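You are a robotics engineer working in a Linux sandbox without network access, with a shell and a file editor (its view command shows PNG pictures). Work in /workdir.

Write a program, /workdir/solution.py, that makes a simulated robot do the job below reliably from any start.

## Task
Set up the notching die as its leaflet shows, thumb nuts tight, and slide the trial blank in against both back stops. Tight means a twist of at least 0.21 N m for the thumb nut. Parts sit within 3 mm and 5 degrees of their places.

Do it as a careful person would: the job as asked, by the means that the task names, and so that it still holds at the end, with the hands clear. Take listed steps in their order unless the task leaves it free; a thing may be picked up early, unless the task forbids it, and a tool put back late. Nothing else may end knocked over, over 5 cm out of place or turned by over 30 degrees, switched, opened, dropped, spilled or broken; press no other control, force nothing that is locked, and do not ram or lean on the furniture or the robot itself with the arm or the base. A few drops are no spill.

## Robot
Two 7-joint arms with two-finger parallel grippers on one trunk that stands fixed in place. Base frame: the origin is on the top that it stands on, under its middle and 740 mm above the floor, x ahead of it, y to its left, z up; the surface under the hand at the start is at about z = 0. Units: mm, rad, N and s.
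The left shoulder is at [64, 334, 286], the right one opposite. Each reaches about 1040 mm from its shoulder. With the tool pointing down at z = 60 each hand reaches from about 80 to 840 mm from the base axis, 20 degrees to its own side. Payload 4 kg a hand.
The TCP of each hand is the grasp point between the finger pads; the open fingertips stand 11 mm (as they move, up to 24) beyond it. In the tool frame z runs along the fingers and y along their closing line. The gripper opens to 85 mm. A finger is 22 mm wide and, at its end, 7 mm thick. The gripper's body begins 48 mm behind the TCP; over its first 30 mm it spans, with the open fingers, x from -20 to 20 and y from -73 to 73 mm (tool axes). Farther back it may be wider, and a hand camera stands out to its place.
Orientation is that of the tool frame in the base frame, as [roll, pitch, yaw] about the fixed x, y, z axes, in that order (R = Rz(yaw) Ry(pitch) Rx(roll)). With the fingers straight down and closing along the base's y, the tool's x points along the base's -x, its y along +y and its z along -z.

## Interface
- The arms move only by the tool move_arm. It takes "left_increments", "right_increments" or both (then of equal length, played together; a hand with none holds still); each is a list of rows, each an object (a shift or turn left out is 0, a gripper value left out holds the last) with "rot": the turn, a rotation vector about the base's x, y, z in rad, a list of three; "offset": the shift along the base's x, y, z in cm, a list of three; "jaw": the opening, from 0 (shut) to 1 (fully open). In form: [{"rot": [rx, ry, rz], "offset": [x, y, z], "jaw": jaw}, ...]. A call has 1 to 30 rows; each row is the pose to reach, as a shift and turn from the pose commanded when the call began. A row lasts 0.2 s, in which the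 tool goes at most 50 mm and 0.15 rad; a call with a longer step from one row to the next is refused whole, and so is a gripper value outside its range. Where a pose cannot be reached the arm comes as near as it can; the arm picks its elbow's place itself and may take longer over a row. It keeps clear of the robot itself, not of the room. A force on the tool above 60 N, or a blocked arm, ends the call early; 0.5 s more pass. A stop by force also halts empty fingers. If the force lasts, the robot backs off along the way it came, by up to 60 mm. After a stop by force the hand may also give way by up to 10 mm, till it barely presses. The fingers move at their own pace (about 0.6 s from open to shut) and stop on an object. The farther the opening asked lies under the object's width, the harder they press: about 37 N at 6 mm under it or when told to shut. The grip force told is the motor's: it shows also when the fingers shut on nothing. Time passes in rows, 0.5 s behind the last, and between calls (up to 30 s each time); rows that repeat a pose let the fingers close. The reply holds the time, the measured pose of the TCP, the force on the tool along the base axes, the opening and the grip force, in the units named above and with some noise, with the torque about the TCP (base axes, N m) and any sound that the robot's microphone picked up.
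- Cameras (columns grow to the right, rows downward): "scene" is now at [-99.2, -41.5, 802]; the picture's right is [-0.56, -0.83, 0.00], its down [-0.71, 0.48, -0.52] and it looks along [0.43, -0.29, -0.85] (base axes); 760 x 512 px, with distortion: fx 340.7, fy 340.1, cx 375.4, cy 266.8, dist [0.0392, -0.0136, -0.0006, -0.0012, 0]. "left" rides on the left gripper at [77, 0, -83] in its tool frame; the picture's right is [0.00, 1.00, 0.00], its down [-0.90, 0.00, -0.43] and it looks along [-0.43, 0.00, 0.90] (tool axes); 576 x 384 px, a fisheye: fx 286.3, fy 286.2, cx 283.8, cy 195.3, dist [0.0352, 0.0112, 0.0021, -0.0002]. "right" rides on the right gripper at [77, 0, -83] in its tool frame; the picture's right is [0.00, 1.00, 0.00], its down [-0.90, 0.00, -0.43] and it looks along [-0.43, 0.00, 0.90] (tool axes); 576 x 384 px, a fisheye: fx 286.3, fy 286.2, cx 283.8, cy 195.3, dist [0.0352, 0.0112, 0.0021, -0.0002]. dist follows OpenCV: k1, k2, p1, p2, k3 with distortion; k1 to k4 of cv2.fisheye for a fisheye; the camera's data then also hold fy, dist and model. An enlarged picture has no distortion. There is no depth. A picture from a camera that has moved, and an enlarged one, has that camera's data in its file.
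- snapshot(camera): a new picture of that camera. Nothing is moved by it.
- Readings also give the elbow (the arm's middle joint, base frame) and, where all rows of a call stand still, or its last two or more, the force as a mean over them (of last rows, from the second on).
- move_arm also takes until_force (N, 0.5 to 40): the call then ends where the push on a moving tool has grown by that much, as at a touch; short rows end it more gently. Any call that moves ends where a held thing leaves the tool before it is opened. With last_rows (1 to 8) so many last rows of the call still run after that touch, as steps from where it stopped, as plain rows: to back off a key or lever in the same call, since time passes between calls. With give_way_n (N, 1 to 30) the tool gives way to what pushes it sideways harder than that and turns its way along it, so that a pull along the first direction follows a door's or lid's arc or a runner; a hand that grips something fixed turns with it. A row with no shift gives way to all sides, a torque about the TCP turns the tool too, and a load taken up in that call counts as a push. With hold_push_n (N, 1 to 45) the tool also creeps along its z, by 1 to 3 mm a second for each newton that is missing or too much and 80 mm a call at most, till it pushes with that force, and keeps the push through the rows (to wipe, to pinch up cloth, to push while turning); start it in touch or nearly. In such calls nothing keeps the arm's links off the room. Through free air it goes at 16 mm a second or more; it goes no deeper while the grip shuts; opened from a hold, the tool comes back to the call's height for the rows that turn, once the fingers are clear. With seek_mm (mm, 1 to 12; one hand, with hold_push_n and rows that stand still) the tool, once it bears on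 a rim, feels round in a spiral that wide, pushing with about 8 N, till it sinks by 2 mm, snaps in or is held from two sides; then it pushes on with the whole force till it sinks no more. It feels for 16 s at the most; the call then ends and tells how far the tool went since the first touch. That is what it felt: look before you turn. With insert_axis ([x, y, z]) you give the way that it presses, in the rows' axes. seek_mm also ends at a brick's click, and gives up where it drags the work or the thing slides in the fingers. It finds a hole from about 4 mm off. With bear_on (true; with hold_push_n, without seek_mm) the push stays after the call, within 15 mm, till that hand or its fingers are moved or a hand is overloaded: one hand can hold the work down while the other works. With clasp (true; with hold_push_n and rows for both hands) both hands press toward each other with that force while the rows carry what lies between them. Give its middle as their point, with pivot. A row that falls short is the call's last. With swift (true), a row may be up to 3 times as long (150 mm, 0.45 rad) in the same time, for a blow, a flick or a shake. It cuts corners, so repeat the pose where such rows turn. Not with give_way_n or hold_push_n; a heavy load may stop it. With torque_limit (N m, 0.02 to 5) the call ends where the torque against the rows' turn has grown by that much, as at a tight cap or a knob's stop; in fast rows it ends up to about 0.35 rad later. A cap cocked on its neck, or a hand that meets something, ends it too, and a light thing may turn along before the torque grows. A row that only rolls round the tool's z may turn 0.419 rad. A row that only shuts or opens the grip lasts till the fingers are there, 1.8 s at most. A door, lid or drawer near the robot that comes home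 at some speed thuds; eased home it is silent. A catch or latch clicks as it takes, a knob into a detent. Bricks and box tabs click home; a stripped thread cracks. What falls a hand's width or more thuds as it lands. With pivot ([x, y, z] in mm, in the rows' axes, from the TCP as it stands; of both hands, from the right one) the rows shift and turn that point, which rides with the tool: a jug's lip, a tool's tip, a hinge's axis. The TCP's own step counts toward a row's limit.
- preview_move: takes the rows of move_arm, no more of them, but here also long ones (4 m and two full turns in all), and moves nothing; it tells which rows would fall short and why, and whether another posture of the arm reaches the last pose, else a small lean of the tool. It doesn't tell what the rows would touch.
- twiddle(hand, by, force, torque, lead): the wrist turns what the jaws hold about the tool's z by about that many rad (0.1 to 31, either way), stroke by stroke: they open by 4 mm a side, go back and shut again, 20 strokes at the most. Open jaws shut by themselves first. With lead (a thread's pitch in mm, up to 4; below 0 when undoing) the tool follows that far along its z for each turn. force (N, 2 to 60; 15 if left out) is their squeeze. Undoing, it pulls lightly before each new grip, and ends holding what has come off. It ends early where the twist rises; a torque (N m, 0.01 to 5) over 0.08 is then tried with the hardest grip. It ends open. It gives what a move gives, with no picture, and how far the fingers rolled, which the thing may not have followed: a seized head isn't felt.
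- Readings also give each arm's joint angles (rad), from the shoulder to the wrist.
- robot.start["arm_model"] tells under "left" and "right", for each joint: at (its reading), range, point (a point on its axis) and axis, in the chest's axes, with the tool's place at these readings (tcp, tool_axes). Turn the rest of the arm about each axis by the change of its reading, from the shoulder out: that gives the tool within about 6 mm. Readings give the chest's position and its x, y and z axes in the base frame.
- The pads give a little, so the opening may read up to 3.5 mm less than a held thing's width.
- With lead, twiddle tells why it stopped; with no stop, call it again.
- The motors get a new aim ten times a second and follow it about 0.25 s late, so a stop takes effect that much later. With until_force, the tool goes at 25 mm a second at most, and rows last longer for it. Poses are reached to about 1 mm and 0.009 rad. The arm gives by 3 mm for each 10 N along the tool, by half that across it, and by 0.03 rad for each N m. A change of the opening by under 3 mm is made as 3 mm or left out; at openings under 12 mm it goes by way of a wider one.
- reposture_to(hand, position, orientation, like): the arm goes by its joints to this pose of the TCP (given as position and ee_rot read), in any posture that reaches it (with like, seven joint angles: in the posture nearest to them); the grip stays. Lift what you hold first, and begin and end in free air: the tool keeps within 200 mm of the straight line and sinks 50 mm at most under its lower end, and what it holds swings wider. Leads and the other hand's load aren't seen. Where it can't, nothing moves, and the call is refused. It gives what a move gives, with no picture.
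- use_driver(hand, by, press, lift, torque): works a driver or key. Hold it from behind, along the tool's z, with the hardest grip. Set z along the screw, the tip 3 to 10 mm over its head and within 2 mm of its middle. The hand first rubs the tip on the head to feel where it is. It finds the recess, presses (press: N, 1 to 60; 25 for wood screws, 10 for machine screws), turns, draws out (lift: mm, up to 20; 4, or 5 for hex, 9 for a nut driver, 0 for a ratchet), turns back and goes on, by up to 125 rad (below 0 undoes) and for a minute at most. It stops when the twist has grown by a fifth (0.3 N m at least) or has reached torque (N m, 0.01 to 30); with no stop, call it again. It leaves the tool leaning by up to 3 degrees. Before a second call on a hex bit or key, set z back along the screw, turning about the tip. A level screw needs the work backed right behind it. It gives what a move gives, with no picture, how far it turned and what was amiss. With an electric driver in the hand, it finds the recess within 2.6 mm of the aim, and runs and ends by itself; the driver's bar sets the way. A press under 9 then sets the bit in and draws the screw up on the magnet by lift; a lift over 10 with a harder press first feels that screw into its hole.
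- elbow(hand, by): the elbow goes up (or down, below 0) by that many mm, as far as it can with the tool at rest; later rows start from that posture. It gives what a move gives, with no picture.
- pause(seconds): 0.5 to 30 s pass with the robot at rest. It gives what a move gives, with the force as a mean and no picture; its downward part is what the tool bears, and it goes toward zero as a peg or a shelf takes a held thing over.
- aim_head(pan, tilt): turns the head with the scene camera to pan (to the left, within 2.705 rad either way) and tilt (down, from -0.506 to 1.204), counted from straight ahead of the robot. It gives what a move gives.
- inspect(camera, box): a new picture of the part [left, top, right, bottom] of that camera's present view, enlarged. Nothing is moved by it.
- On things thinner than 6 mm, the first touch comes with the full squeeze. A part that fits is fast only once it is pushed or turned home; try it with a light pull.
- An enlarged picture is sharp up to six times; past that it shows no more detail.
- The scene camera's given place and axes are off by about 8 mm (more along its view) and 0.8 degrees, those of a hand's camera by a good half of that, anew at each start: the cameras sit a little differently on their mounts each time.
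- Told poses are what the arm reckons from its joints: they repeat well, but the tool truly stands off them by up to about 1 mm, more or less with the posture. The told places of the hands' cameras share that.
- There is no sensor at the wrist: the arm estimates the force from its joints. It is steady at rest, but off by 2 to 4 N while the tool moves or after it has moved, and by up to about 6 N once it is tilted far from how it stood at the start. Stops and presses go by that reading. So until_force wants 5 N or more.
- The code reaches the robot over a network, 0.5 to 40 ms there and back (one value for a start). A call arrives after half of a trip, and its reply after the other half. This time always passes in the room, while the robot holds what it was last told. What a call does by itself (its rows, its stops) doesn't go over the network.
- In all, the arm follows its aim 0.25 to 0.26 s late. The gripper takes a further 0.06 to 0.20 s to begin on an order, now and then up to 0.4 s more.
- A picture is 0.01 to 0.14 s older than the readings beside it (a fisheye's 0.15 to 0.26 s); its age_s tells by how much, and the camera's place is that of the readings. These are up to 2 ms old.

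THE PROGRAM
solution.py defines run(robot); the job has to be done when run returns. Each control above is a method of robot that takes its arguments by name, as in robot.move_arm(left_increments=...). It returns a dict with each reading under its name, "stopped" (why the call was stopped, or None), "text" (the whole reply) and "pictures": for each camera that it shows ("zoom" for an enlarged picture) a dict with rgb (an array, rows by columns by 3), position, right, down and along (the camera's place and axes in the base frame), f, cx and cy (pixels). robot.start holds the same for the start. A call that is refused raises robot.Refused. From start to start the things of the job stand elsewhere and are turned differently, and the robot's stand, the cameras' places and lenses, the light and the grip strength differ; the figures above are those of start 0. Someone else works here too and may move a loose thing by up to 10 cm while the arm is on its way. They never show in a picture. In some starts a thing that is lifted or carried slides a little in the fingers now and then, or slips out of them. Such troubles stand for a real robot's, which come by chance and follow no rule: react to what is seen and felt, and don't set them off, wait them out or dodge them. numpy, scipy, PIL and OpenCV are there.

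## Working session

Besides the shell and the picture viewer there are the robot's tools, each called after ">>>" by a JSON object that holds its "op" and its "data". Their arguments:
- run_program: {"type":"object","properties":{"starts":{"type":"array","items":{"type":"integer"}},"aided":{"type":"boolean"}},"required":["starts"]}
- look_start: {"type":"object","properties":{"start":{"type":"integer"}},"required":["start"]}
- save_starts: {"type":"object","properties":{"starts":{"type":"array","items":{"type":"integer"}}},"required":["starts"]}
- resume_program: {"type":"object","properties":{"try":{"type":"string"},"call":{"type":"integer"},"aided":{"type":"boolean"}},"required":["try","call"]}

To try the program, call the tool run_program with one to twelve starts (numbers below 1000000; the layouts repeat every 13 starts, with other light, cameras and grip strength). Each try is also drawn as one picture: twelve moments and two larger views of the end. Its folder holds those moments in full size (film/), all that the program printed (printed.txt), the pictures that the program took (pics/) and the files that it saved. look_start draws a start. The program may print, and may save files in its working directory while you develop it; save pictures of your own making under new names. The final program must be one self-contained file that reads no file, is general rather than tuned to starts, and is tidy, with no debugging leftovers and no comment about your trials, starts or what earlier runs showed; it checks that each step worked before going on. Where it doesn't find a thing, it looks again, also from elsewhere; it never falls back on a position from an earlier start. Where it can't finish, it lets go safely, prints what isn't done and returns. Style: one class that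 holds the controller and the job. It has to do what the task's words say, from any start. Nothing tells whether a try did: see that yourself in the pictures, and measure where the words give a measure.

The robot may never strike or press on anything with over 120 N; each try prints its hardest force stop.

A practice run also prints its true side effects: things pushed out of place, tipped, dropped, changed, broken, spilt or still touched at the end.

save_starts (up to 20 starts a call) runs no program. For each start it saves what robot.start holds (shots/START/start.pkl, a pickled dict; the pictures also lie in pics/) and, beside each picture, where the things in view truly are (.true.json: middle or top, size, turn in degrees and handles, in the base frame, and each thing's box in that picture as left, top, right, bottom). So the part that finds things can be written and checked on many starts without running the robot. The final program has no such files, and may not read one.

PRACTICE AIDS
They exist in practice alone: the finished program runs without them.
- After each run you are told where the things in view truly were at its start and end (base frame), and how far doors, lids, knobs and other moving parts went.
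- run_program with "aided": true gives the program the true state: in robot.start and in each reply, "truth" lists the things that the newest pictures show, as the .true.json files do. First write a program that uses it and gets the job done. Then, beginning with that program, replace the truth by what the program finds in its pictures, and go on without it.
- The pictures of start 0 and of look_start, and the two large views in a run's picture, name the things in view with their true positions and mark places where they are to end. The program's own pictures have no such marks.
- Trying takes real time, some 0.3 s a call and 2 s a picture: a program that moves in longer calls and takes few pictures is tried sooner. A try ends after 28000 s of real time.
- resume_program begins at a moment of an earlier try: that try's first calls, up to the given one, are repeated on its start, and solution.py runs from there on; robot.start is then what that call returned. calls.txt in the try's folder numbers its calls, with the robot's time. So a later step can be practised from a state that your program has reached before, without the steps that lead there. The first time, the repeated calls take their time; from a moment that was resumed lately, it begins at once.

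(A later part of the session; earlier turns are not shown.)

```bash
cd /workdir && sed -n 1,400p dev/p3_cls.py
```

```text
# ---------------------------------------------------------------------------- controller and job

AIR = 16.0
TRIES = 10
DRAG_FORCE = 28
TWIST = 0.35
PLACES = np.array([(-200, -330), (120, -330), (120, 0), (120, 330), (-200, 330), (-200, 0)])
MOUNT_ERROR = np.array([4, 4, 7, 0.007, 0.007, 0.007])


class DieSetter:
    """Finds the die and its parts and puts them together, with whichever arm suits each step.

    A step that did not work raises RuntimeError.
    """

    def __init__(self, robot):
        self.robot, self.readings = robot, dict(robot.start)
        chest, axes = np.array(self.readings["chest position"]), np.array(self.readings["chest axes"])
        self.shoulder = {}
        for hand in HANDS:
            foot, hinge = self.readings["arm_model"][hand]["point"][:2]
            self.shoulder[hand] = chest + np.array([foot[0], foot[1], hinge[2]]) @ axes
        self.mount = {}
        self.offset = {hand: np.zeros(3) for hand in HANDS}
        self.active = None
        self.die = None
        self.things = []
        self.mistakes = []
        self.last_seen = {}
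        self.eyes = []
        self.load = None
        self.stand = None
        self.blank = None
        self.undone = [f"setting the {kind}s" for kind in STEPS] + ["tightening the nuts", "sliding the blank in"]
        self.mat = np.zeros(GRID.shape[:2], bool)
        self.stuff = np.zeros(GRID.shape[:2], bool)
        self.map_obstacles()

    # ------------------------------------------------------------------ readings and plain moves

    def command(self, control, **arguments):
        """Calls one of the robot's controls; returns why it was stopped, or None."""
        try:
            reply = getattr(self.robot, control)(**arguments)
        except self.robot.Refused as refusal:
            raise RuntimeError(f"{control} was refused: {refusal}") from None
        self.readings.update(reply)
        return reply["stopped"]

    def tool(self, hand):
        spin = Rotation.from_euler("xyz", self.readings[f"{hand}_ee_rot"]).as_rotvec()
        return shift(*(self.readings[f"{hand}_position"] + self.offset[hand])) @ turn(spin)

    def joints(self, hand):
        return SIGNS[hand] * self.readings[f"{hand}_joint angles"]

    def opening(self, hand):
        return int(np.clip(round(self.readings[f"{hand}_opening"]), 0, OPEN))

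    def rows(self, hand, poses, opening=None):
        start, rows = self.tool(hand), []
        for pose in poses:
            vector = difference(start, pose)
            rows.append({"offset": (vector[:3] / 10).tolist(), "rot": vector[3:].tolist()})
            if opening is not None:
                rows[-1]["jaw"] = float(opening / OPEN)
        return {f"{hand}_increments": rows}

    def follow(self, hand, poses, step=48.0, rest=0, opening=None, **options):
        """Leads the tool through poses, at most step mm a row; returns why it was stopped."""
        poses = list(poses) + [poses[-1]] * rest
        while poses:
            path = [self.tool(hand)]
            for pose in poses:
                start, vector = path[-1], difference(path[-1], pose)
                length, angle = apart(start, pose)
                count = int(max(length / step, angle / 0.14)) + 1
                path += [advanced(start, vector * k / count) for k in range(1, count + 1)]
            stopped = self.command("move_arm", **self.rows(hand, path[1:22], opening), **options)
            if stopped:
                return stopped
            if apart(self.tool(hand), path[:22][-1])[0] > 25:
                return "the arm fell short"
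            poses = path[22:]
        return None

    def move(self, hand, *poses, **options):
        """Like follow, for free air, where nothing may stop the tool.

        Rows count from the commanded pose, which lies beyond the tool's while that presses on
        something. What is left over from such a start is made up for.
        """
        stopped = self.follow(hand, poses, **options)
        if not stopped and apart(self.tool(hand), poses[-1])[0] > 2.5:
            stopped = self.follow(hand, poses[-1:], **options)
        length, angle = apart(self.tool(hand), poses[-1])
        if stopped or length > 4 or angle > 0.05:
            raise RuntimeError(f"the {hand} hand did not get through: {stopped or 'it fell short'}")

    def reposture(self, hand, joints):
        tool = forward(self.shoulder[hand], joints)[2]
        angles = Rotation.from_matrix(tool[:3, :3]).as_euler("xyz")
        stopped = self.command("reposture_to", hand=hand, position=(tool[:3, 3] - self.offset[hand]).tolist(),
                               orientation=angles.tolist(), like=(SIGNS[hand] * joints).tolist())
        if stopped:
            raise RuntimeError(f"the {hand} arm did not get through: {stopped}")

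    # ------------------------------------------------------------------ keeping clear

    def map_obstacles(self):
        """Turns the bench map into distances from low clutter, bulky things and the leaflets."""
        x, middle = GRID[..., 0], 330 if self.die is None else self.die[0, 3]
        unknown = ~broad(self.mat, 26) & ~footprint(self.bodies(), 12)
        leaflets = np.logical_or.accumulate(broad(unknown & (x > middle + 110), 56), axis=0)
        bulky = broad(unknown & (x > middle - 100), 56)
        self.barriers = [(distance_to(self.stuff) - CELL / 2, 18, 0), (distance_to(bulky), 110, 0),
                         (distance_to(leaflets) - 10, 275, 0.3)]
        fall = self.mat[:-5].mean(1) - self.mat[5:].mean(1)
        self.wall = max(middle + 340, x[(fall * (x[5:, 0] > middle + 340)).argmax(), 0])

    def bodies(self, without=None):
        """The solid bodies of the die and of all known things that are not in a hand."""
        found = [] if self.die is None else placed(SHAPES["die"].bodies, self.die)
        for thing in self.things:
            if thing is not without and not (self.load and thing is self.load.thing):
                found += placed(SHAPES[thing.kind].bodies, thing.pose)
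        return found

    def surroundings(self, hand, without=None, planning=True):
        """What an arm has to keep clear of. For planning, the other arm is taken as parked."""
        other = HANDS[hand == "left"]
        joints = self.parked(other) if planning else self.joints(other)
        tool = forward(self.shoulder[other], joints)[2]
        robot = TRUNK + links(self.shoulder[other], joints)
        robot.append((moved(tool, (20, 0, -110)), moved(tool, (0, 0, -50)), 85))
        return SimpleNamespace(bodies=self.bodies(without), robot=robot)

    def room(self, hand, joints, around, opening, load=None, floor=None):
        """The least gap that a posture leaves, less a reserve for the arm and for the robot itself.

        load holds points of a carried thing in the tool frame; floor is the height to stay above.
        """
        tool = forward(self.shoulder[hand], joints)[2]
        column, upper, fore, wrist = links(self.shoulder[hand], joints)
        local = gripper(opening).points[::1 if floor is None else 3]
        local = local if load is None else np.vstack([local, load])
        arm = np.vstack([np.linspace(start, end, 8) for start, end, _ in (fore, wrist)])
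        points = np.vstack([moved(tool, local), arm])
        radii = np.r_[np.zeros(len(local)), np.full(len(arm), fore[2])]
        gaps = np.r_[np.where(local[:, 2] < -30, points[:len(local), 2] - 3, 99), arm[:, 2]]
        if floor is not None:
            gaps = np.minimum(gaps, points[:, 2] - floor)
        gaps = np.minimum(gaps, self.wall - 10 - points[:, 0])
        for distance, height, lean in self.barriers:
            beside = distance[cells(points - lean * points[:, 2:] * X)]
            gaps = np.minimum(gaps, np.maximum(beside, points[:, 2] - height))
        low, high = points.min(0), points.max(0)
        for body in around.bodies:
            if np.linalg.norm(body.middle.clip(low, high) - body.middle) < body.reach + 75:
                gaps = np.minimum(gaps, (points @ body.planes[:, :3].T + body.planes[:, 3]).max(1))
        gaps[len(local):] -= 10
        for start, end, radius in around.robot + [column]:
            gaps = np.minimum(gaps, segment_distance(points, start, end) - radius - 12)
        own = np.r_[:len(local), len(local) + 10:len(points)]
        gaps[own] = np.minimum(gaps[own], segment_distance(points[own], *upper[:2]) - upper[2] - 12)
        return (gaps - radii).min()

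    def nearest(self, hand, tool, joints):
        """The posture for a tool pose that lies nearest to a given one, or None if it is far."""
        options = postures(self.shoulder[hand], tool)
        best = min(options, key=lambda q: np.linalg.norm(q - joints), default=None)
        return best if best is not None and abs(best - joints).max() < 1.2 else None

    def route(self, hand, goal, opening):
        """Postures that lead to a goal through free air when the joints go straight between them."""
        start, shoulder, around = self.joints(hand), self.shoulder[hand], self.surroundings(hand, planning=False)
        load = cargo(self.load.thing.kind, self.load.grip) if self.load and self.load.hand == hand else None

        def room(joints):
            return self.room(hand, joints, around, opening, load, floor=30)

        ends = [(joints, room(joints)) for joints in (start, goal)]

        def free(joints):
            return room(joints) >= min(AIR, *(gap - 2 + 30 * np.linalg.norm(joints - q) for q, gap in ends))

        def passable(a, b):
            steps = np.linspace(a, b, int(np.linalg.norm((b - a) * (30, 30, 20, 25, 12, 15, 6))) + 3)[1:-1]
            return all(map(free, steps[np.argsort(np.arange(len(steps)) * 0.618 % 1)]))

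        nodes, fresh, tried, random = [start, goal], [], {}, np.random.default_rng(0)
        for joints in (start, goal):
            tool = forward(shoulder, joints)[2]
            fresh += [self.nearest(hand, shift(z=rise) @ tool, joints) for rise in (60, 140, 250)]
            fresh += [np.r_[joints[0], 0.1, 0, 1.6, 0, 1.44, joints[6]], np.r_[joints[0], 0.1, 0, 1.6, joints[4:]]]
        for _ in range(6):
            nodes += [q for q in fresh if q is not None and (abs(q) < LIMITS - 0.07).all() and free(q)]
            lengths = np.linalg.norm((np.array(nodes)[:, None] - nodes) * (1.5, 2, 1, 1.5, 1, 1, 1), axis=2) + 0.2
            while True:
                for edge in (edge for edge, good in tried.items() if not good):
                    lengths[edge] = lengths[edge[::-1]] = 0
                previous, chain = dijkstra(lengths, indices=1, return_predecessors=True)[1], [0]
                if previous[0] < 0:
                    break
                while chain[-1] != 1:
                    chain.append(previous[chain[-1]])
                for edge in zip(chain, chain[1:]):
                    if edge not in tried:
                        tried[edge] = passable(nodes[edge[0]], nodes[edge[1]])
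                    if not tried[edge]:
                        break
                else:
                    return [nodes[k] for k in chain]
            fresh = [np.mean(random.choice(nodes, 2), axis=0) + random.normal(0, 0.3, 7) for _ in range(40)]
        raise RuntimeError(f"the {hand} arm finds no free way")

    def travel(self, hand, goal, opening=None):
        """Takes an arm to a posture through free air, once the other arm is out of the way."""
        if self.active != hand:
            self.active = hand
            self.park(HANDS[hand == "left"])
        self.go(hand, goal, opening)

    def go(self, hand, goal, opening=None):
        route = self.route(hand, goal, self.opening(hand))
        for start, end in zip(route, route[1:]):
            for joints in np.linspace(start, end, int(abs(end - start)[:6].max() / 1.3) + 2)[1:]:
                self.reposture(hand, joints)
        self.move(hand, forward(self.shoulder[hand], goal)[2], rest=1, opening=opening)

    def parked(self, hand):
        """The posture of an arm that is turned aside, high above the bench."""
        side = np.sign(self.shoulder[hand][1])
        return np.array([1.65 * side, 0.08, 0, 1.64, 0, 1.42, self.joints(hand)[6].clip(-2.5, 2.5)])

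    def park(self, hand):
        if abs(self.joints(hand) - self.parked(hand)).max() > 0.25:
            self.go(hand, self.parked(hand))

    # ------------------------------------------------------------------ looking

    def picture(self, camera, box):
        self.command("inspect", camera=camera, box=[int(edge) for edge in box])
        view = make_view(self.readings["pictures"]["zoom"], self.mount.get(camera, np.eye(4)))
        robot = TRUNK[:3] + [link for hand in HANDS for link in links(self.shoulder[hand], self.joints(hand))
                             [:2 if hand == camera else 4]]
        view.screens = [rod(start, end, radius + 8) for start, end, radius in robot]
        for hand in HANDS:
            if hand == camera:
                tool = view.told @ inverse(CAMERA)
                self.offset[hand] = tool[:3, 3] - self.readings[f"{hand}_position"]
            view.screens += placed(gripper(self.opening(hand)).bodies, self.tool(hand))
        return view

    def look(self, hand, point, half):
        """An enlarged picture from a hand's camera of what lies within half mm of a point."""
        lens = self.robot.start["pictures"][hand]
        size = np.array(lens["rgb"].shape[1::-1])
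        local = moved(inverse(self.tool(hand) @ CAMERA @ self.mount.get(hand, np.eye(4))), point)
        aside = np.hypot(*local[:2]) + 1e-6
        centre = (lens["cx"], lens["cy"]) + lens["f"] * np.arctan2(aside, local[2]) * local[:2] / aside
        reach = min(lens["f"] * np.arctan(half / np.linalg.norm(local)), size[1] / 2)
        centre = centre.clip(reach, size - reach)
        return self.picture(hand, np.r_[centre - reach, centre + reach])

    def look_from_afar(self, hands, point, distance, half, earlier=()):
        """Takes a hand to where it has a clear view of a point, unlike the earlier views, and looks."""
        options = []
        for hand, yaw, tilt in product(hands, YAWS, (0, 0.3, -0.3, 0.6)):
            upright = turn(Z, yaw) @ turn(Y, tilt) @ DOWN
            sight = moved(upright @ CAMERA @ turn(X, 0.2), (0, 0, distance))
            tool = shift(*(point - sight)) @ upright
            for joints in postures(self.shoulder[hand], tool, [0])[:1]:
                alike = [apart(eye, tool @ CAMERA) for eye in earlier]
                cost = (0.3 * np.linalg.norm(joints - self.joints(hand)) + strain(joints) + abs(tilt)
                        + 2 * (hand != self.active)
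                        + sum(4 * np.exp(-(length / 400) ** 2 - (angle / 1.1) ** 2) for length, angle in alike))
                options.append((cost, hand, joints, moved(tool, CAMERA[:3, 3])))
        ring = point + np.c_[circle(0, 0, half / 2, 8), np.zeros(8)]
        robot = [rod(start, end, radius) for hand in HANDS for start, end, radius in
                 links(self.shoulder[hand], self.joints(hand))[:1]] + [rod(*part) for part in TRUNK[:3]]
        options.sort(key=lambda option: option[0] + 3 * hidden(ring, option[3], robot, 0).mean())
        for _, hand, joints, _ in options:
            if self.room(hand, joints, self.surroundings(hand), int(OPEN), floor=30) > AIR:
                self.travel(hand, joints, OPEN)
                return self.look(hand, point, half)
        raise RuntimeError("no hand can get a view of the place")

    def find_die(self):
        """Finds the die with the head's camera and makes sure of it with a hand's."""
        height, width = self.robot.start["pictures"]["scene"]["rgb"].shape[:2]
        for pan in (None, 0.0, -0.8, 0.8):
            if pan is not None:
                for hand in HANDS:
                    self.park(hand)
                self.command("aim_head", pan=pan, tilt=1.0)
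                self.command("pause", seconds=0.5)
            view = self.picture("scene", (0, 0, width, height))
            shown = ~silhouette(view, view.screens, 0)
            for pose in patches(view, "die", colours(view, shown), shown, 0.28)[:2]:
                hand = min(HANDS, key=lambda hand: np.linalg.norm(self.shoulder[hand] - pose[:3, 3]))
                if self.calibrate(hand, pose):
                    return True
        raise RuntimeError("the die was not found")

    def calibrate(self, hand, rough):
        """Measures the die and how a hand's camera is mounted, from three sides."""
        earlier, views, poses = [], [], []
        for side in (0, 1, -1, 0, 1, -1):
            distance, half = (310, 240) if side else (420, 330)
            view = self.look_from_afar([hand], moved(rough, (0, 95 * side, SHOE_TOP)), distance, half, earlier)
            earlier.append(view.eye)
            shown = ~silhouette(view, view.screens, 4)
            found = patches(view, "die", colours(view, shown), shown, 0.45)
            if not found and not views:
                return False
            if found:
                pose, share = align([view], "die", found[0], (5, 5, 3, 0.01, 0.01, 0.04))
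                rough = pose if share > 0.7 or not views else rough
                if share > 0.7:
                    views.append(view)
                    poses.append(pose)
            if len(views) == 3:
                break
        if len(views) < 3:
            return False
        points = SHAPES["die"].edges[::5, :3]

        def misfit(values):
            mount, die = nudge(values[:6]), shift(*values[6:8]) @ turn(Z, values[8])
            errors = [project(view, moved(view.eye @ inverse(view.told @ mount) @ die, points))
                      - project(view, moved(pose, points)) for view, pose in zip(views, poses)]
            kept = (values[6:] - first[6:]) * (30, 30, 9000) * (self.die is not None)
            return np.r_[np.ravel(errors) * 3 / np.sqrt(len(points)), values[:6] / MOUNT_ERROR, kept]

        known = rough if self.die is None else self.die
        first = np.r_[np.zeros(6), known[:2, 3], heading(known[:3, 0])]
        fit = least_squares(misfit, first, x_scale="jac")
        self.mount[hand] = nudge(fit.x[:6])
        self.die = shift(*fit.x[6:8]) @ turn(Z, fit.x[8])
        self.last_fit = fit
        for view in views:
            view.eye = view.told @ self.mount[hand]
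            self.take_in(view)
        return True

    def take_in(self, view):
        """Brings the list of loose things and the bench map up to date with a picture."""
        fixed = placed(SHAPES["die"].bodies, self.die)
        for thing in self.things:
            if not thing.loose:
                fixed += placed(SHAPES[thing.kind].bodies, thing.pose)
        shown = ~silhouette(view, view.screens, 4) & ~silhouette(view, fixed, 2)
        if shown.mean() < 0.05:
            return
        layers = colours(view, shown)
        seen = overhead(view, shown, 0) > 0.99
        green = seen & (overhead(view, layers["mat"], 0) > 0.5)
        mat = broad(green, 10)
        for thing in [thing for thing in self.things if thing.loose]:
            form = SHAPES[thing.kind]
            if mat[cells(moved(thing.pose, 0.4 * form.middle + 0.6 * form.edges[:, :3]))].mean() > 0.85:
                self.forget(thing)
        for kind, pose, match in sightings(view, layers, shown, fixed):
            self.note(kind, pose, match, apart(view.eye, pose)[0])
        explained = overhead(view, silhouette(view, self.bodies(), 5), 0) > 0
        self.mat |= mat
        self.stuff |= broad(seen & ~green & ~explained, 6)
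        self.stuff &= ~self.mat & ~footprint(self.bodies(), 4)
        self.map_obstacles()

    def knows(self, thing):
        return any(thing is other for other in self.things)

    def forget(self, thing):
        self.things = [other for other in self.things if other is not thing]
        self.last_seen[thing.kind] = thing.pose[:2, 3]

    def note(self, kind, pose, match, distance):
        """Lists a sighted thing, unless something at its place was seen better before."""
        doubt = distance / match ** 2
        if abs(pose[1, 3] - self.die[1, 3]) > 620:
            return
        rivals = [thing for thing in self.things if thing.loose and overlap(thing.kind, thing.pose, kind, pose)]
        if any(overlap(*mistake, kind, pose) for mistake in self.mistakes if distance > 300):
            return
        for thing in rivals:
            unmoved = np.linalg.norm(centre(thing.kind, thing.pose) - centre(kind, pose)) < 12
            if thing.doubt < doubt and (unmoved or thing.kind != kind):
                return
        same = next((thing for thing in rivals if thing.kind == kind), None)
        for thing in rivals:
            if thing is not same:
                self.forget(thing)
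        if same is None:
            self.things.append(SimpleNamespace(kind=kind, pose=pose, doubt=doubt, match=match, loose=True, failed=[]))
            return
```

```bash
cd /workdir && sed -n 400,790p dev/p3_cls.py
```

```text
            return
        reversed_ = kind in ("gauge", "blank") and pose[:3, 0] @ same.pose[:3, 0] < 0
        same.pose, same.doubt, same.match = pose @ turn(Z, np.pi * reversed_), doubt, match

    def survey(self, places, distance, until=None):
        """Looks at places on the bench from new sides, stopping once a kind of thing is seen."""
        for x, y in places:
            view = self.look_from_afar(list(self.mount), np.array([x, y, 0]), distance, 300, () if until is None else self.eyes)
            self.eyes.append(view.eye)
            self.take_in(view)
            if self.loose(until):
                return

    def loose(self, kind):
        """The loose things of a kind, the surest first."""
        return sorted((thing for thing in self.things if thing.loose and thing.kind == kind),
                      key=lambda thing: -thing.match)

    def find(self, kind):
        """The loose things of a kind; if none is known, looks round its last place and then all over."""
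        if not self.loose(kind) and kind in self.last_seen:
            self.survey(3 * [self.last_seen.pop(kind)], 340, kind)
        for places, distance in ((PLACES, 400), (0.6 * PLACES, 330), (1.4 * PLACES, 400)):
            if not self.loose(kind):
                self.survey(self.die[:2, 3] + places, distance, kind)
        if not self.loose(kind):
            self.mistakes.clear()
            raise RuntimeError(f"no {kind} was found")
        return self.loose(kind)

    def free_bench(self, thing):
        """The distance of each cell of the bench map from all that is neither bare mat nor that thing."""
        own = footprint(placed(SHAPES[thing.kind].bodies, thing.pose), 14) & ~self.stuff
        gaps = ~broad(~(self.mat | own), 8)
        return distance_to(~gaps | self.stuff | footprint(self.bodies(thing), 0))

    def free_spots(self, thing):
        """Poses in which a thing could rest on the bench near where it is, with room all round."""
        room = self.free_bench(thing) > SHAPES[thing.kind].size.max() / 2 + 35
        room &= (GRID[..., 0] > 230) & (abs(GRID[..., 1] - self.die[1, 3]) < 420)
        away, spots = np.linalg.norm(GRID - thing.pose[:2, 3], axis=2), []
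        lying = thing.kind == "stop" and (thing.pose[2, 2] < 0.7 or self.load is not None)
        while room.any() and len(spots) < 12:
            spot = GRID[room][away[room].argmin()]
            spots += [shift(*spot) @ turn(Z, yaw) @ (LYING if lying else np.eye(4)) for yaw in YAWS[::3]]
            room &= np.linalg.norm(GRID - spot, axis=2) > 90
        return spots

    # ------------------------------------------------------------------ planning

    def way(self, hand, stations, around):
        """Cost and first posture of a short way through stations (tool pose, opening, load), or None."""
        for joints in postures(self.shoulder[hand], stations[-1][0])[:3]:
            least, effort = np.inf, strain(joints)
            for tool, opening, load in reversed(stations):
                joints = self.nearest(hand, tool, joints)
                least = -1 if joints is None else min(least, self.room(hand, joints, around, opening, load))
                if least < 0.8:
                    break
            else:
                return SimpleNamespace(cost=(effort + strain(joints)) / 3 + 2 * max(0, 1 - least / 9), joints=joints)
        return None

    def plan_put(self, hand, kind, grip, width, seats, around):
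        """The best way to set a held thing on one of the seats, or None."""
        best = None
        for (index, seat), yaw in product(enumerate(seats), ALIKE[kind]):
            seat = seat @ turn(Z, yaw)
            tool = seating(kind, seat, grip, width)
            if tool[2, 3] - (seat @ grip)[2, 3] > (7 if kind == "stop" else 1.5) or tool[2, 2] > -0.5:
                continue
            rise = FREE_ABOVE[kind] + 6 - seat[2, 3] if seat[2, 3] > 20 else 20
            opening = int(width + 8)
            stations = [(shift(z=rise + 45) @ tool, opening, cargo(kind, grip)),
                        (shift(z=rise) @ tool, opening, None), (shift(z=rise / 2) @ tool, opening, None),
                        (tool, opening, None)]
            way = self.way(hand, stations, around)
            if way:
                way.cost += np.arccos(-tool[2, 2].clip(-1, 1)) ** 2 + 0.1 * abs(way.joints[6])
                if best is None or way.cost < best.cost:
                    best = SimpleNamespace(**vars(way), index=index, seat=seat, rise=rise)
        return best

    def plan_pick(self, thing, seats, hands=HANDS):
        """The best way to take a thing so that it can be set on one of the seats, or None."""
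        best, kind = None, thing.kind
        rise = 20 if thing.pose[2, 3] < 20 else max(20, STUD_TOP + 6 - thing.pose[2, 3])
        around = {hand: self.surroundings(hand, thing) for hand in hands}
        puts = {}
        for (cost, grip, width), hand in product(grasps(kind, thing.pose), hands):
            tool = thing.pose @ grip
            cost += 1.2 * (hand != self.active) + 1.2 * (hand not in self.mount)
            cost += 3 * sum(sum(np.divide(apart(tool, failed), (15, 0.3))) < 1 for failed in thing.failed)
            if best and cost >= best.cost:
                continue
            lifted = shift(z=rise) @ tool
            hover, load = lifted @ shift(z=-85), cargo(kind, grip)
            ways = []
            for extra, opening in ((0, int(width + 18)), (0.7, int(width + 8))):
                stations = [(hover, opening, load), (lifted @ shift(z=-40), opening, load),
                            (lifted @ shift(z=-15), opening, load), (lifted, opening, load),
                            (tool, opening, None)]
                way = self.way(hand, stations, around[hand])
                if way:
                    ways.append((cost + extra + way.cost, opening, way.joints))
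            if not ways:
                continue
            cost, opening, joints = min(ways, key=lambda way: way[0])
            if best and cost >= best.cost:
                continue
            key = hand, *(grip[2].round(2) if kind in ROUND else grip.round(2).flat)
            if key not in puts:
                puts[key] = self.plan_put(hand, kind, grip, width, seats, around[hand])
            if puts[key]:
                cost += puts[key].cost + 0.08 * abs(joints - self.joints(hand)).max()
                if best is None or cost < best.cost:
                    best = SimpleNamespace(cost=cost, thing=thing, hand=hand, joints=joints, grip=grip,
                                           width=width, opening=opening, rise=rise)
        return best

    # ------------------------------------------------------------------ taking and setting down

    def set_jaws(self, hand, opening):
        self.follow(hand, [self.tool(hand)], opening=opening)

    def holding(self):
        hand, width = self.load.hand, self.load.width
        return -4.5 < self.readings[f"{hand}_opening"] - width < 2.5 and self.readings[f"{hand}_grasp_force"] > 10

    def pick(self, plan):
        """Takes a thing as planned. Returns False, with nothing touched, if it lies otherwise."""
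        thing, hand, kind = plan.thing, plan.hand, plan.thing.kind
        if hand not in self.mount:
            self.mount[hand] = np.eye(4)
            self.calibrate(hand, self.die)
            return False
        self.travel(hand, plan.joints, plan.opening)
        planned, half = thing.pose, SHAPES[kind].size.max() / 2
        views = [self.look(hand, centre(kind, thing.pose), half + 85)]
        self.take_in(views[0])
        if not self.knows(thing):
            return False
        upright = kind in ROUND and thing.pose[2, 2] > 0.7
        spread = (2, 2, 2.5 if kind == "stop" else 0.5, 0, 0, 0 if upright else 3 / half)
        for near in (False, True):
            if near:
                self.move(hand, shift(z=plan.rise) @ thing.pose @ plan.grip @ shift(z=-20), rest=2)
                views.append(self.look(hand, centre(kind, thing.pose), half + 20))
            pose, share = align(views, kind, thing.pose, spread, self.bodies(thing))
            if share < 0.55:
                self.move(hand, forward(self.shoulder[hand], plan.joints)[2])
                self.mistakes.append((kind, thing.pose))
                self.forget(thing)
                return False
            thing.pose = pose
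            length, angle = misplaced(kind, pose, planned)
            if not near and (length > 3 or angle > 0.06):
                return False
        tool, hover = thing.pose @ plan.grip, forward(self.shoulder[hand], plan.joints)[2]
        lifted = shift(z=plan.rise) @ tool
        thing.failed.append(tool)
        self.move(hand, lifted)
        stopped = self.follow(hand, [tool], step=3.5, rest=1, until_force=9)
        self.load = SimpleNamespace(thing=thing, hand=hand, width=plan.width, grip=plan.grip)
        if not stopped or apart(self.tool(hand), tool)[0] < 1.5:
            self.set_jaws(hand, 0)
        if not self.holding():
            self.load = None
            self.set_jaws(hand, plan.opening)
            self.move(hand, lifted, hover)
            raise RuntimeError(f"the {kind} was not gripped")
        self.load.grip = inverse(thing.pose) @ self.tool(hand)
        stopped = self.follow(hand, [lifted], step=5, until_force=25)
        if stopped and self.holding():
            self.follow(hand, [tool], step=5, until_force=12)
            self.let_go(plan.rise + 40)
            raise RuntimeError(f"the {kind} is caught under something")
        self.mat |= footprint(placed(SHAPES[kind].bodies, thing.pose), 0) & ~self.stuff
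        self.move(hand, hover, step=25)
        return True

    def set_aside(self, spots):
        """Sets the load down on the bench, at one of some spots."""
        load, hand = self.load, self.load.hand
        plan = self.plan_put(hand, load.thing.kind, load.grip, load.width, spots, self.surroundings(hand))
        if plan is None:
            raise RuntimeError(f"there is no place to set the {load.thing.kind} down")
        self.travel(hand, plan.joints)
        tool = seating(load.thing.kind, plan.seat, load.grip, load.width)
        self.move(hand, shift(z=plan.rise) @ tool, step=20)
        self.follow(hand, [shift(z=-1) @ tool], step=3, rest=1, until_force=8)
        self.let_go(60)

    def slides(self, thing):
        """Paths of one or two legs on which a thing can slide over free bench, the shortest first."""
        edge = moved(thing.pose, SHAPES[thing.kind].edges[:, :3])
        blocked = (self.free_bench(thing) < 5) & ~footprint(placed(SHAPES[thing.kind].bodies, thing.pose), 4)

        def reach(start, direction, lengths):
            steps = np.arange(0, lengths[-1] + 5, 4.0)
            hits = blocked[cells(edge + start + steps[:, None, None] * direction)].any(0)
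            return [start + length * direction for length in lengths if not hits[steps < length + 4].any()]

        directions = np.c_[circle(0, 0, 1, 24), np.zeros(24)]
        corners = [end for direction in directions[::2] for end in reach(0, direction, (22, 44))]
        paths = [[end] for direction in directions for end in reach(0, direction, (12, 22, 34, 50, 75, 110, 160, 220))]
        paths += [[corner, end] for corner, direction in product(corners, directions)
                  for end in reach(corner, direction, (60, 110, 170, 230))]
        return sorted(((np.linalg.norm(np.diff([0 * X] + path, axis=0), axis=1).sum() / 90 + 0.3 * len(path), path)
                       for path in paths), key=lambda slide: slide[0])

    def plan_drag(self, thing):
        """The best way to slide a thing, with the fingertips on its top, to where it can be pinched."""
        kind, around, presses, best = thing.kind, {hand: self.surroundings(hand, thing) for hand in HANDS}, [], None
        for (cost, tool, opening), hand in product(pressings(kind, thing.pose), HANDS):
            stations = [(shift(z=20) @ tool @ shift(z=-80), opening, None), (shift(z=12) @ tool, opening, None),
                        (tool, opening, None)]
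            way = len(presses) < 40 and self.way(hand, stations, around[hand])
            if way:
                presses.append((cost + way.cost + 1.2 * (hand not in self.mount), hand, stations, way.joints))
        presses = sorted(presses, key=lambda press: press[0])[:12]
        pinching = {}
        for cost, path in self.slides(thing) if presses else ():
            if best and cost + presses[0][0] > best.cost:
                break
            goal = tuple((path[-1] / 6).round())
            if goal not in pinching:
                pinching[goal] = self.pinching_cost(kind, shift(*path[-1]) @ thing.pose, around)
            for effort, hand, stations, joints in presses:
                total = cost + effort + pinching[goal]
                if total >= (best.cost if best else np.inf):
                    break
                (hover, opening, _), _, (tool, _, _) = stations
                points = [point for a, b in zip([0 * X] + path, path) for point in np.linspace(a, b, 6)[1:]]
                along = [(shift(*point) @ tool, opening, None) for point in points]
                if self.way(hand, stations + along + [(shift(*path[-1]) @ hover, opening, None)], around[hand]):
                    best = SimpleNamespace(cost=total, hand=hand, joints=joints, tool=tool, opening=opening, path=path)
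        return best

    def pinching_cost(self, kind, pose, around):
        """How hard it would be to take a thing if it lay in some pose."""
        for tilt, hand in product(TILTS[[0, 3, 4]], sorted(HANDS, key=lambda hand: hand not in self.mount)):
            for cost, grip, width in grasps(kind, pose, [tilt])[:2]:
                way = self.way(hand, [(shift(z=rise) @ pose @ grip, int(width + 18), cargo(kind, grip) if rise else None)
                                      for rise in (100, 20, 0)], around[hand])
                if way:
                    return 2 * cost + 1.5 * way.cost + 1.2 * (hand not in self.mount)
        return np.inf

    def drag(self, thing, plan):
        hand, planned = plan.hand, thing.pose
        self.travel(hand, plan.joints, plan.opening)
        hover = self.tool(hand)
        self.take_in(self.look(hand, centre(thing.kind, planned), 160))
        if not self.knows(thing) or misplaced(thing.kind, thing.pose, planned)[0] > 6:
            return
        self.move(hand, shift(z=12) @ plan.tool, step=20)
        stopped = self.follow(hand, [shift(z=-6) @ plan.tool], step=3, until_force=6)
        start = self.tool(hand)
        if stopped:
            self.follow(hand, 6 * [start] + [shift(*point) @ start for point in plan.path], rest=1,
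                        step=3 + np.linalg.norm(plan.path[-1]) / 50, hold_push_n=DRAG_FORCE, insert_axis=[0, 0, -1])
        slid = shift(*(self.tool(hand) - start)[:2, 3])
        self.follow(hand, [shift(z=15) @ self.tool(hand)], step=5)
        thing.pose, thing.doubt = slid @ planned, np.inf
        self.move(hand, slid @ hover, step=20, rest=2)
        self.take_in(self.look(hand, centre(thing.kind, thing.pose), 160))

    def bring_out(self, thing):
        """Looks closer at a thing that cannot be taken for its seat and, if that is all, moves it."""
        if thing.doubt > 330:
            self.survey(2 * [thing.pose[:2, 3]], 260, "")
            thing.doubt = min(thing.doubt, 330)
            return
        spots = self.free_spots(thing)
        plan = self.plan_pick(thing, spots)
        if plan:
            return self.pick(plan) and self.set_aside(spots)
        plan = (thing.kind != "stop" or thing.pose[2, 2] < 0.7) and self.plan_drag(thing)
        if plan:
            return self.drag(thing, plan)
        self.mistakes.append((thing.kind, thing.pose))
        self.forget(thing)
        raise RuntimeError(f"the {thing.kind} cannot be reached")

    def let_go(self, rise):
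        """Opens the fingers, notes where that leaves the load, and lifts the hand away."""
        load, self.load = self.load, None
        load.thing.pose, load.thing.doubt = self.tool(load.hand) @ inverse(load.grip), np.inf
        self.set_jaws(load.hand, min(load.width + 9, OPEN))
        self.move(load.hand, shift(z=rise) @ self.tool(load.hand), step=15, rest=2)

    def see_load(self, view):
        """Measures how the load sits between the fingers."""
        load = self.load
        tool = self.tool(load.hand)
        pads = tool @ shift(z=fingertip(load.width) - 6)
        for scale in (1, 4):
            spread = (1.5 * scale, 0.5, 1.5 * scale, 0.008, 0.03 * scale, 0.008)
            pose, share = align([view], load.thing.kind, tool @ inverse(load.grip), spread, frame=pads)
            if share > 0.55:
                load.grip = inverse(pose) @ tool
                return pose
        raise RuntimeError(f"the {load.thing.kind} is not seen in the fingers")

    def see_die(self, view, screens=()):
        """The die's pose as one picture has it, so that the camera's errors cancel out."""
        screens = self.bodies()[len(SHAPES["die"].bodies):] + list(screens)
        die, share = align([view], "die", self.die, (1, 1, 1, 0, 0, 0.004), screens)
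        return die if share > 0.6 else self.die

    def line_up(self, seat, heights):
        """Holds the load over a seat on the die, measuring both in one picture; returns the seat as seen."""
        load, kind = self.load, self.load.thing.kind
        local = inverse(self.die) @ seat
        for number, rise in enumerate(heights + 3 * heights[-1:]):
            self.move(load.hand, shift(z=rise) @ seat @ load.grip, step=20, rest=2)
            view = self.look(load.hand, moved(seat, (0, 0, rise - 10)), max(SHAPES[kind].size[0] / 2 + 25, 75))
            held = self.see_load(view)
            seat = self.see_die(view, placed(SHAPES[kind].bodies, held)) @ local
            length, angle = misplaced(kind, held, shift(0, 0, held[2, 3] - seat[2, 3]) @ seat)
            if number >= len(heights) - 1 and length < 0.6 and angle < 0.02:
                break
        return seat

    def put(self, seats):
        """Sets the load on one of the seats and checks it there; returns that seat's number."""
        load, kind, hand = self.load, self.load.thing.kind, self.load.hand
        plan = self.plan_put(hand, kind, load.grip, load.width, seats, self.surroundings(hand))
        if plan is None:
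            raise RuntimeError(f"the {kind} cannot be set down as it is held")
        self.travel(hand, plan.joints)
        heights = [plan.rise + 35, plan.rise]
        for attempt in range(3):
            seat = self.line_up(plan.seat, heights[attempt > 0:])
            tool = seating(kind, seat, load.grip, load.width)
            self.follow(hand, [shift(z=-0.8) @ tool], step=2.5, rest=1, until_force=10 + 3 * attempt)
            if attempt and self.tool(hand)[2, 3] > tool[2, 3] + 2.5:
                self.follow(hand, [self.tool(hand)], rest=2, hold_push_n=12, seek_mm=3, insert_axis=[0, 0, -1])
            if self.holding() and self.tool(hand)[2, 3] < tool[2, 3] + 2.5:
                break
            self.move(hand, shift(z=tool[2, 3] + plan.rise - self.tool(hand)[2, 3]) @ self.tool(hand), step=6)
        else:
            raise RuntimeError(f"the {kind} does not go onto its seat")
        self.let_go(plan.rise + 25)
        self.check_seat(load.thing, hand, plan.seat)
        return plan.index

    def check_seat(self, thing, hand, seat):
        """Makes sure from a picture that a thing sits on its seat."""
        kind, half = thing.kind, SHAPES[thing.kind].size.max() / 2
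        view = self.look(hand, centre(kind, seat), max(half + 30, 75))
        die = self.see_die(view)
        spread = (1, 1, 1.5, 0.015, 0.015, 0 if kind in ROUND else 1.5 / half)
        pose, share = align([view], kind, die @ inverse(self.die) @ seat, spread, self.bodies(thing))
        thing.pose = self.die @ inverse(die) @ pose
        length, angle = misplaced(kind, thing.pose, seat)
        if share < 0.5 or length > 2.5 or angle > 0.05:
            raise RuntimeError(f"the {kind} does not sit on its seat")
        thing.loose = False

    def tighten(self, nut):
        """Turns a thumb nut down until its twist rises, and checks that it has come down."""
        hand, width = self.active, SHAPES["nut"].size[1]
        around = self.surroundings(hand, nut)
        for _ in range(3):
            spot = shift(*nut.pose[:2, 3], max(nut.pose[2, 3], STRIPPER_TOP + 3) + 3 + fingertip(width))
            tool = spot @ turn(Z, heading(spot[:3, 3] - self.shoulder[hand])) @ DOWN
            way = self.way(hand, [(shift(z=60) @ tool, 44, None), (tool, 44, None)], around)
            if way is None:
                raise RuntimeError("the nut cannot be reached from above")
            self.travel(hand, way.joints, 44)
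            nut.pose = align([self.look(hand, centre("nut", nut.pose), 50)], "nut", nut.pose,
                             (1, 1, 0.5, 0, 0, 0), around.bodies)[0]
            tool[:2, 3] = nut.pose[:2, 3]
            self.move(hand, shift(z=25) @ tool)
            self.follow(hand, [tool], step=4, until_force=10)
            tight = False
            for _ in range(6):
                stopped = self.command("twiddle", hand=hand, by=31, force=15, torque=TWIST, lead=1.25)
                tight = "twist" in (stopped or "")
                if stopped:
                    break
            self.move(hand, shift(z=60) @ self.tool(hand), step=15, rest=2)
            view = self.look(hand, centre("nut", nut.pose), 50)
            down = shift(*nut.pose[:2, 3], STRIPPER_TOP + 2)
            nut.pose, share = align([view], "nut", down, (0.4, 0.4, 3, 0, 0, 0), around.bodies)
            if tight and share > 0.5 and nut.pose[2, 3] < STRIPPER_TOP + 3.5:
                return True
        raise RuntimeError("the nut does not come tight")
```

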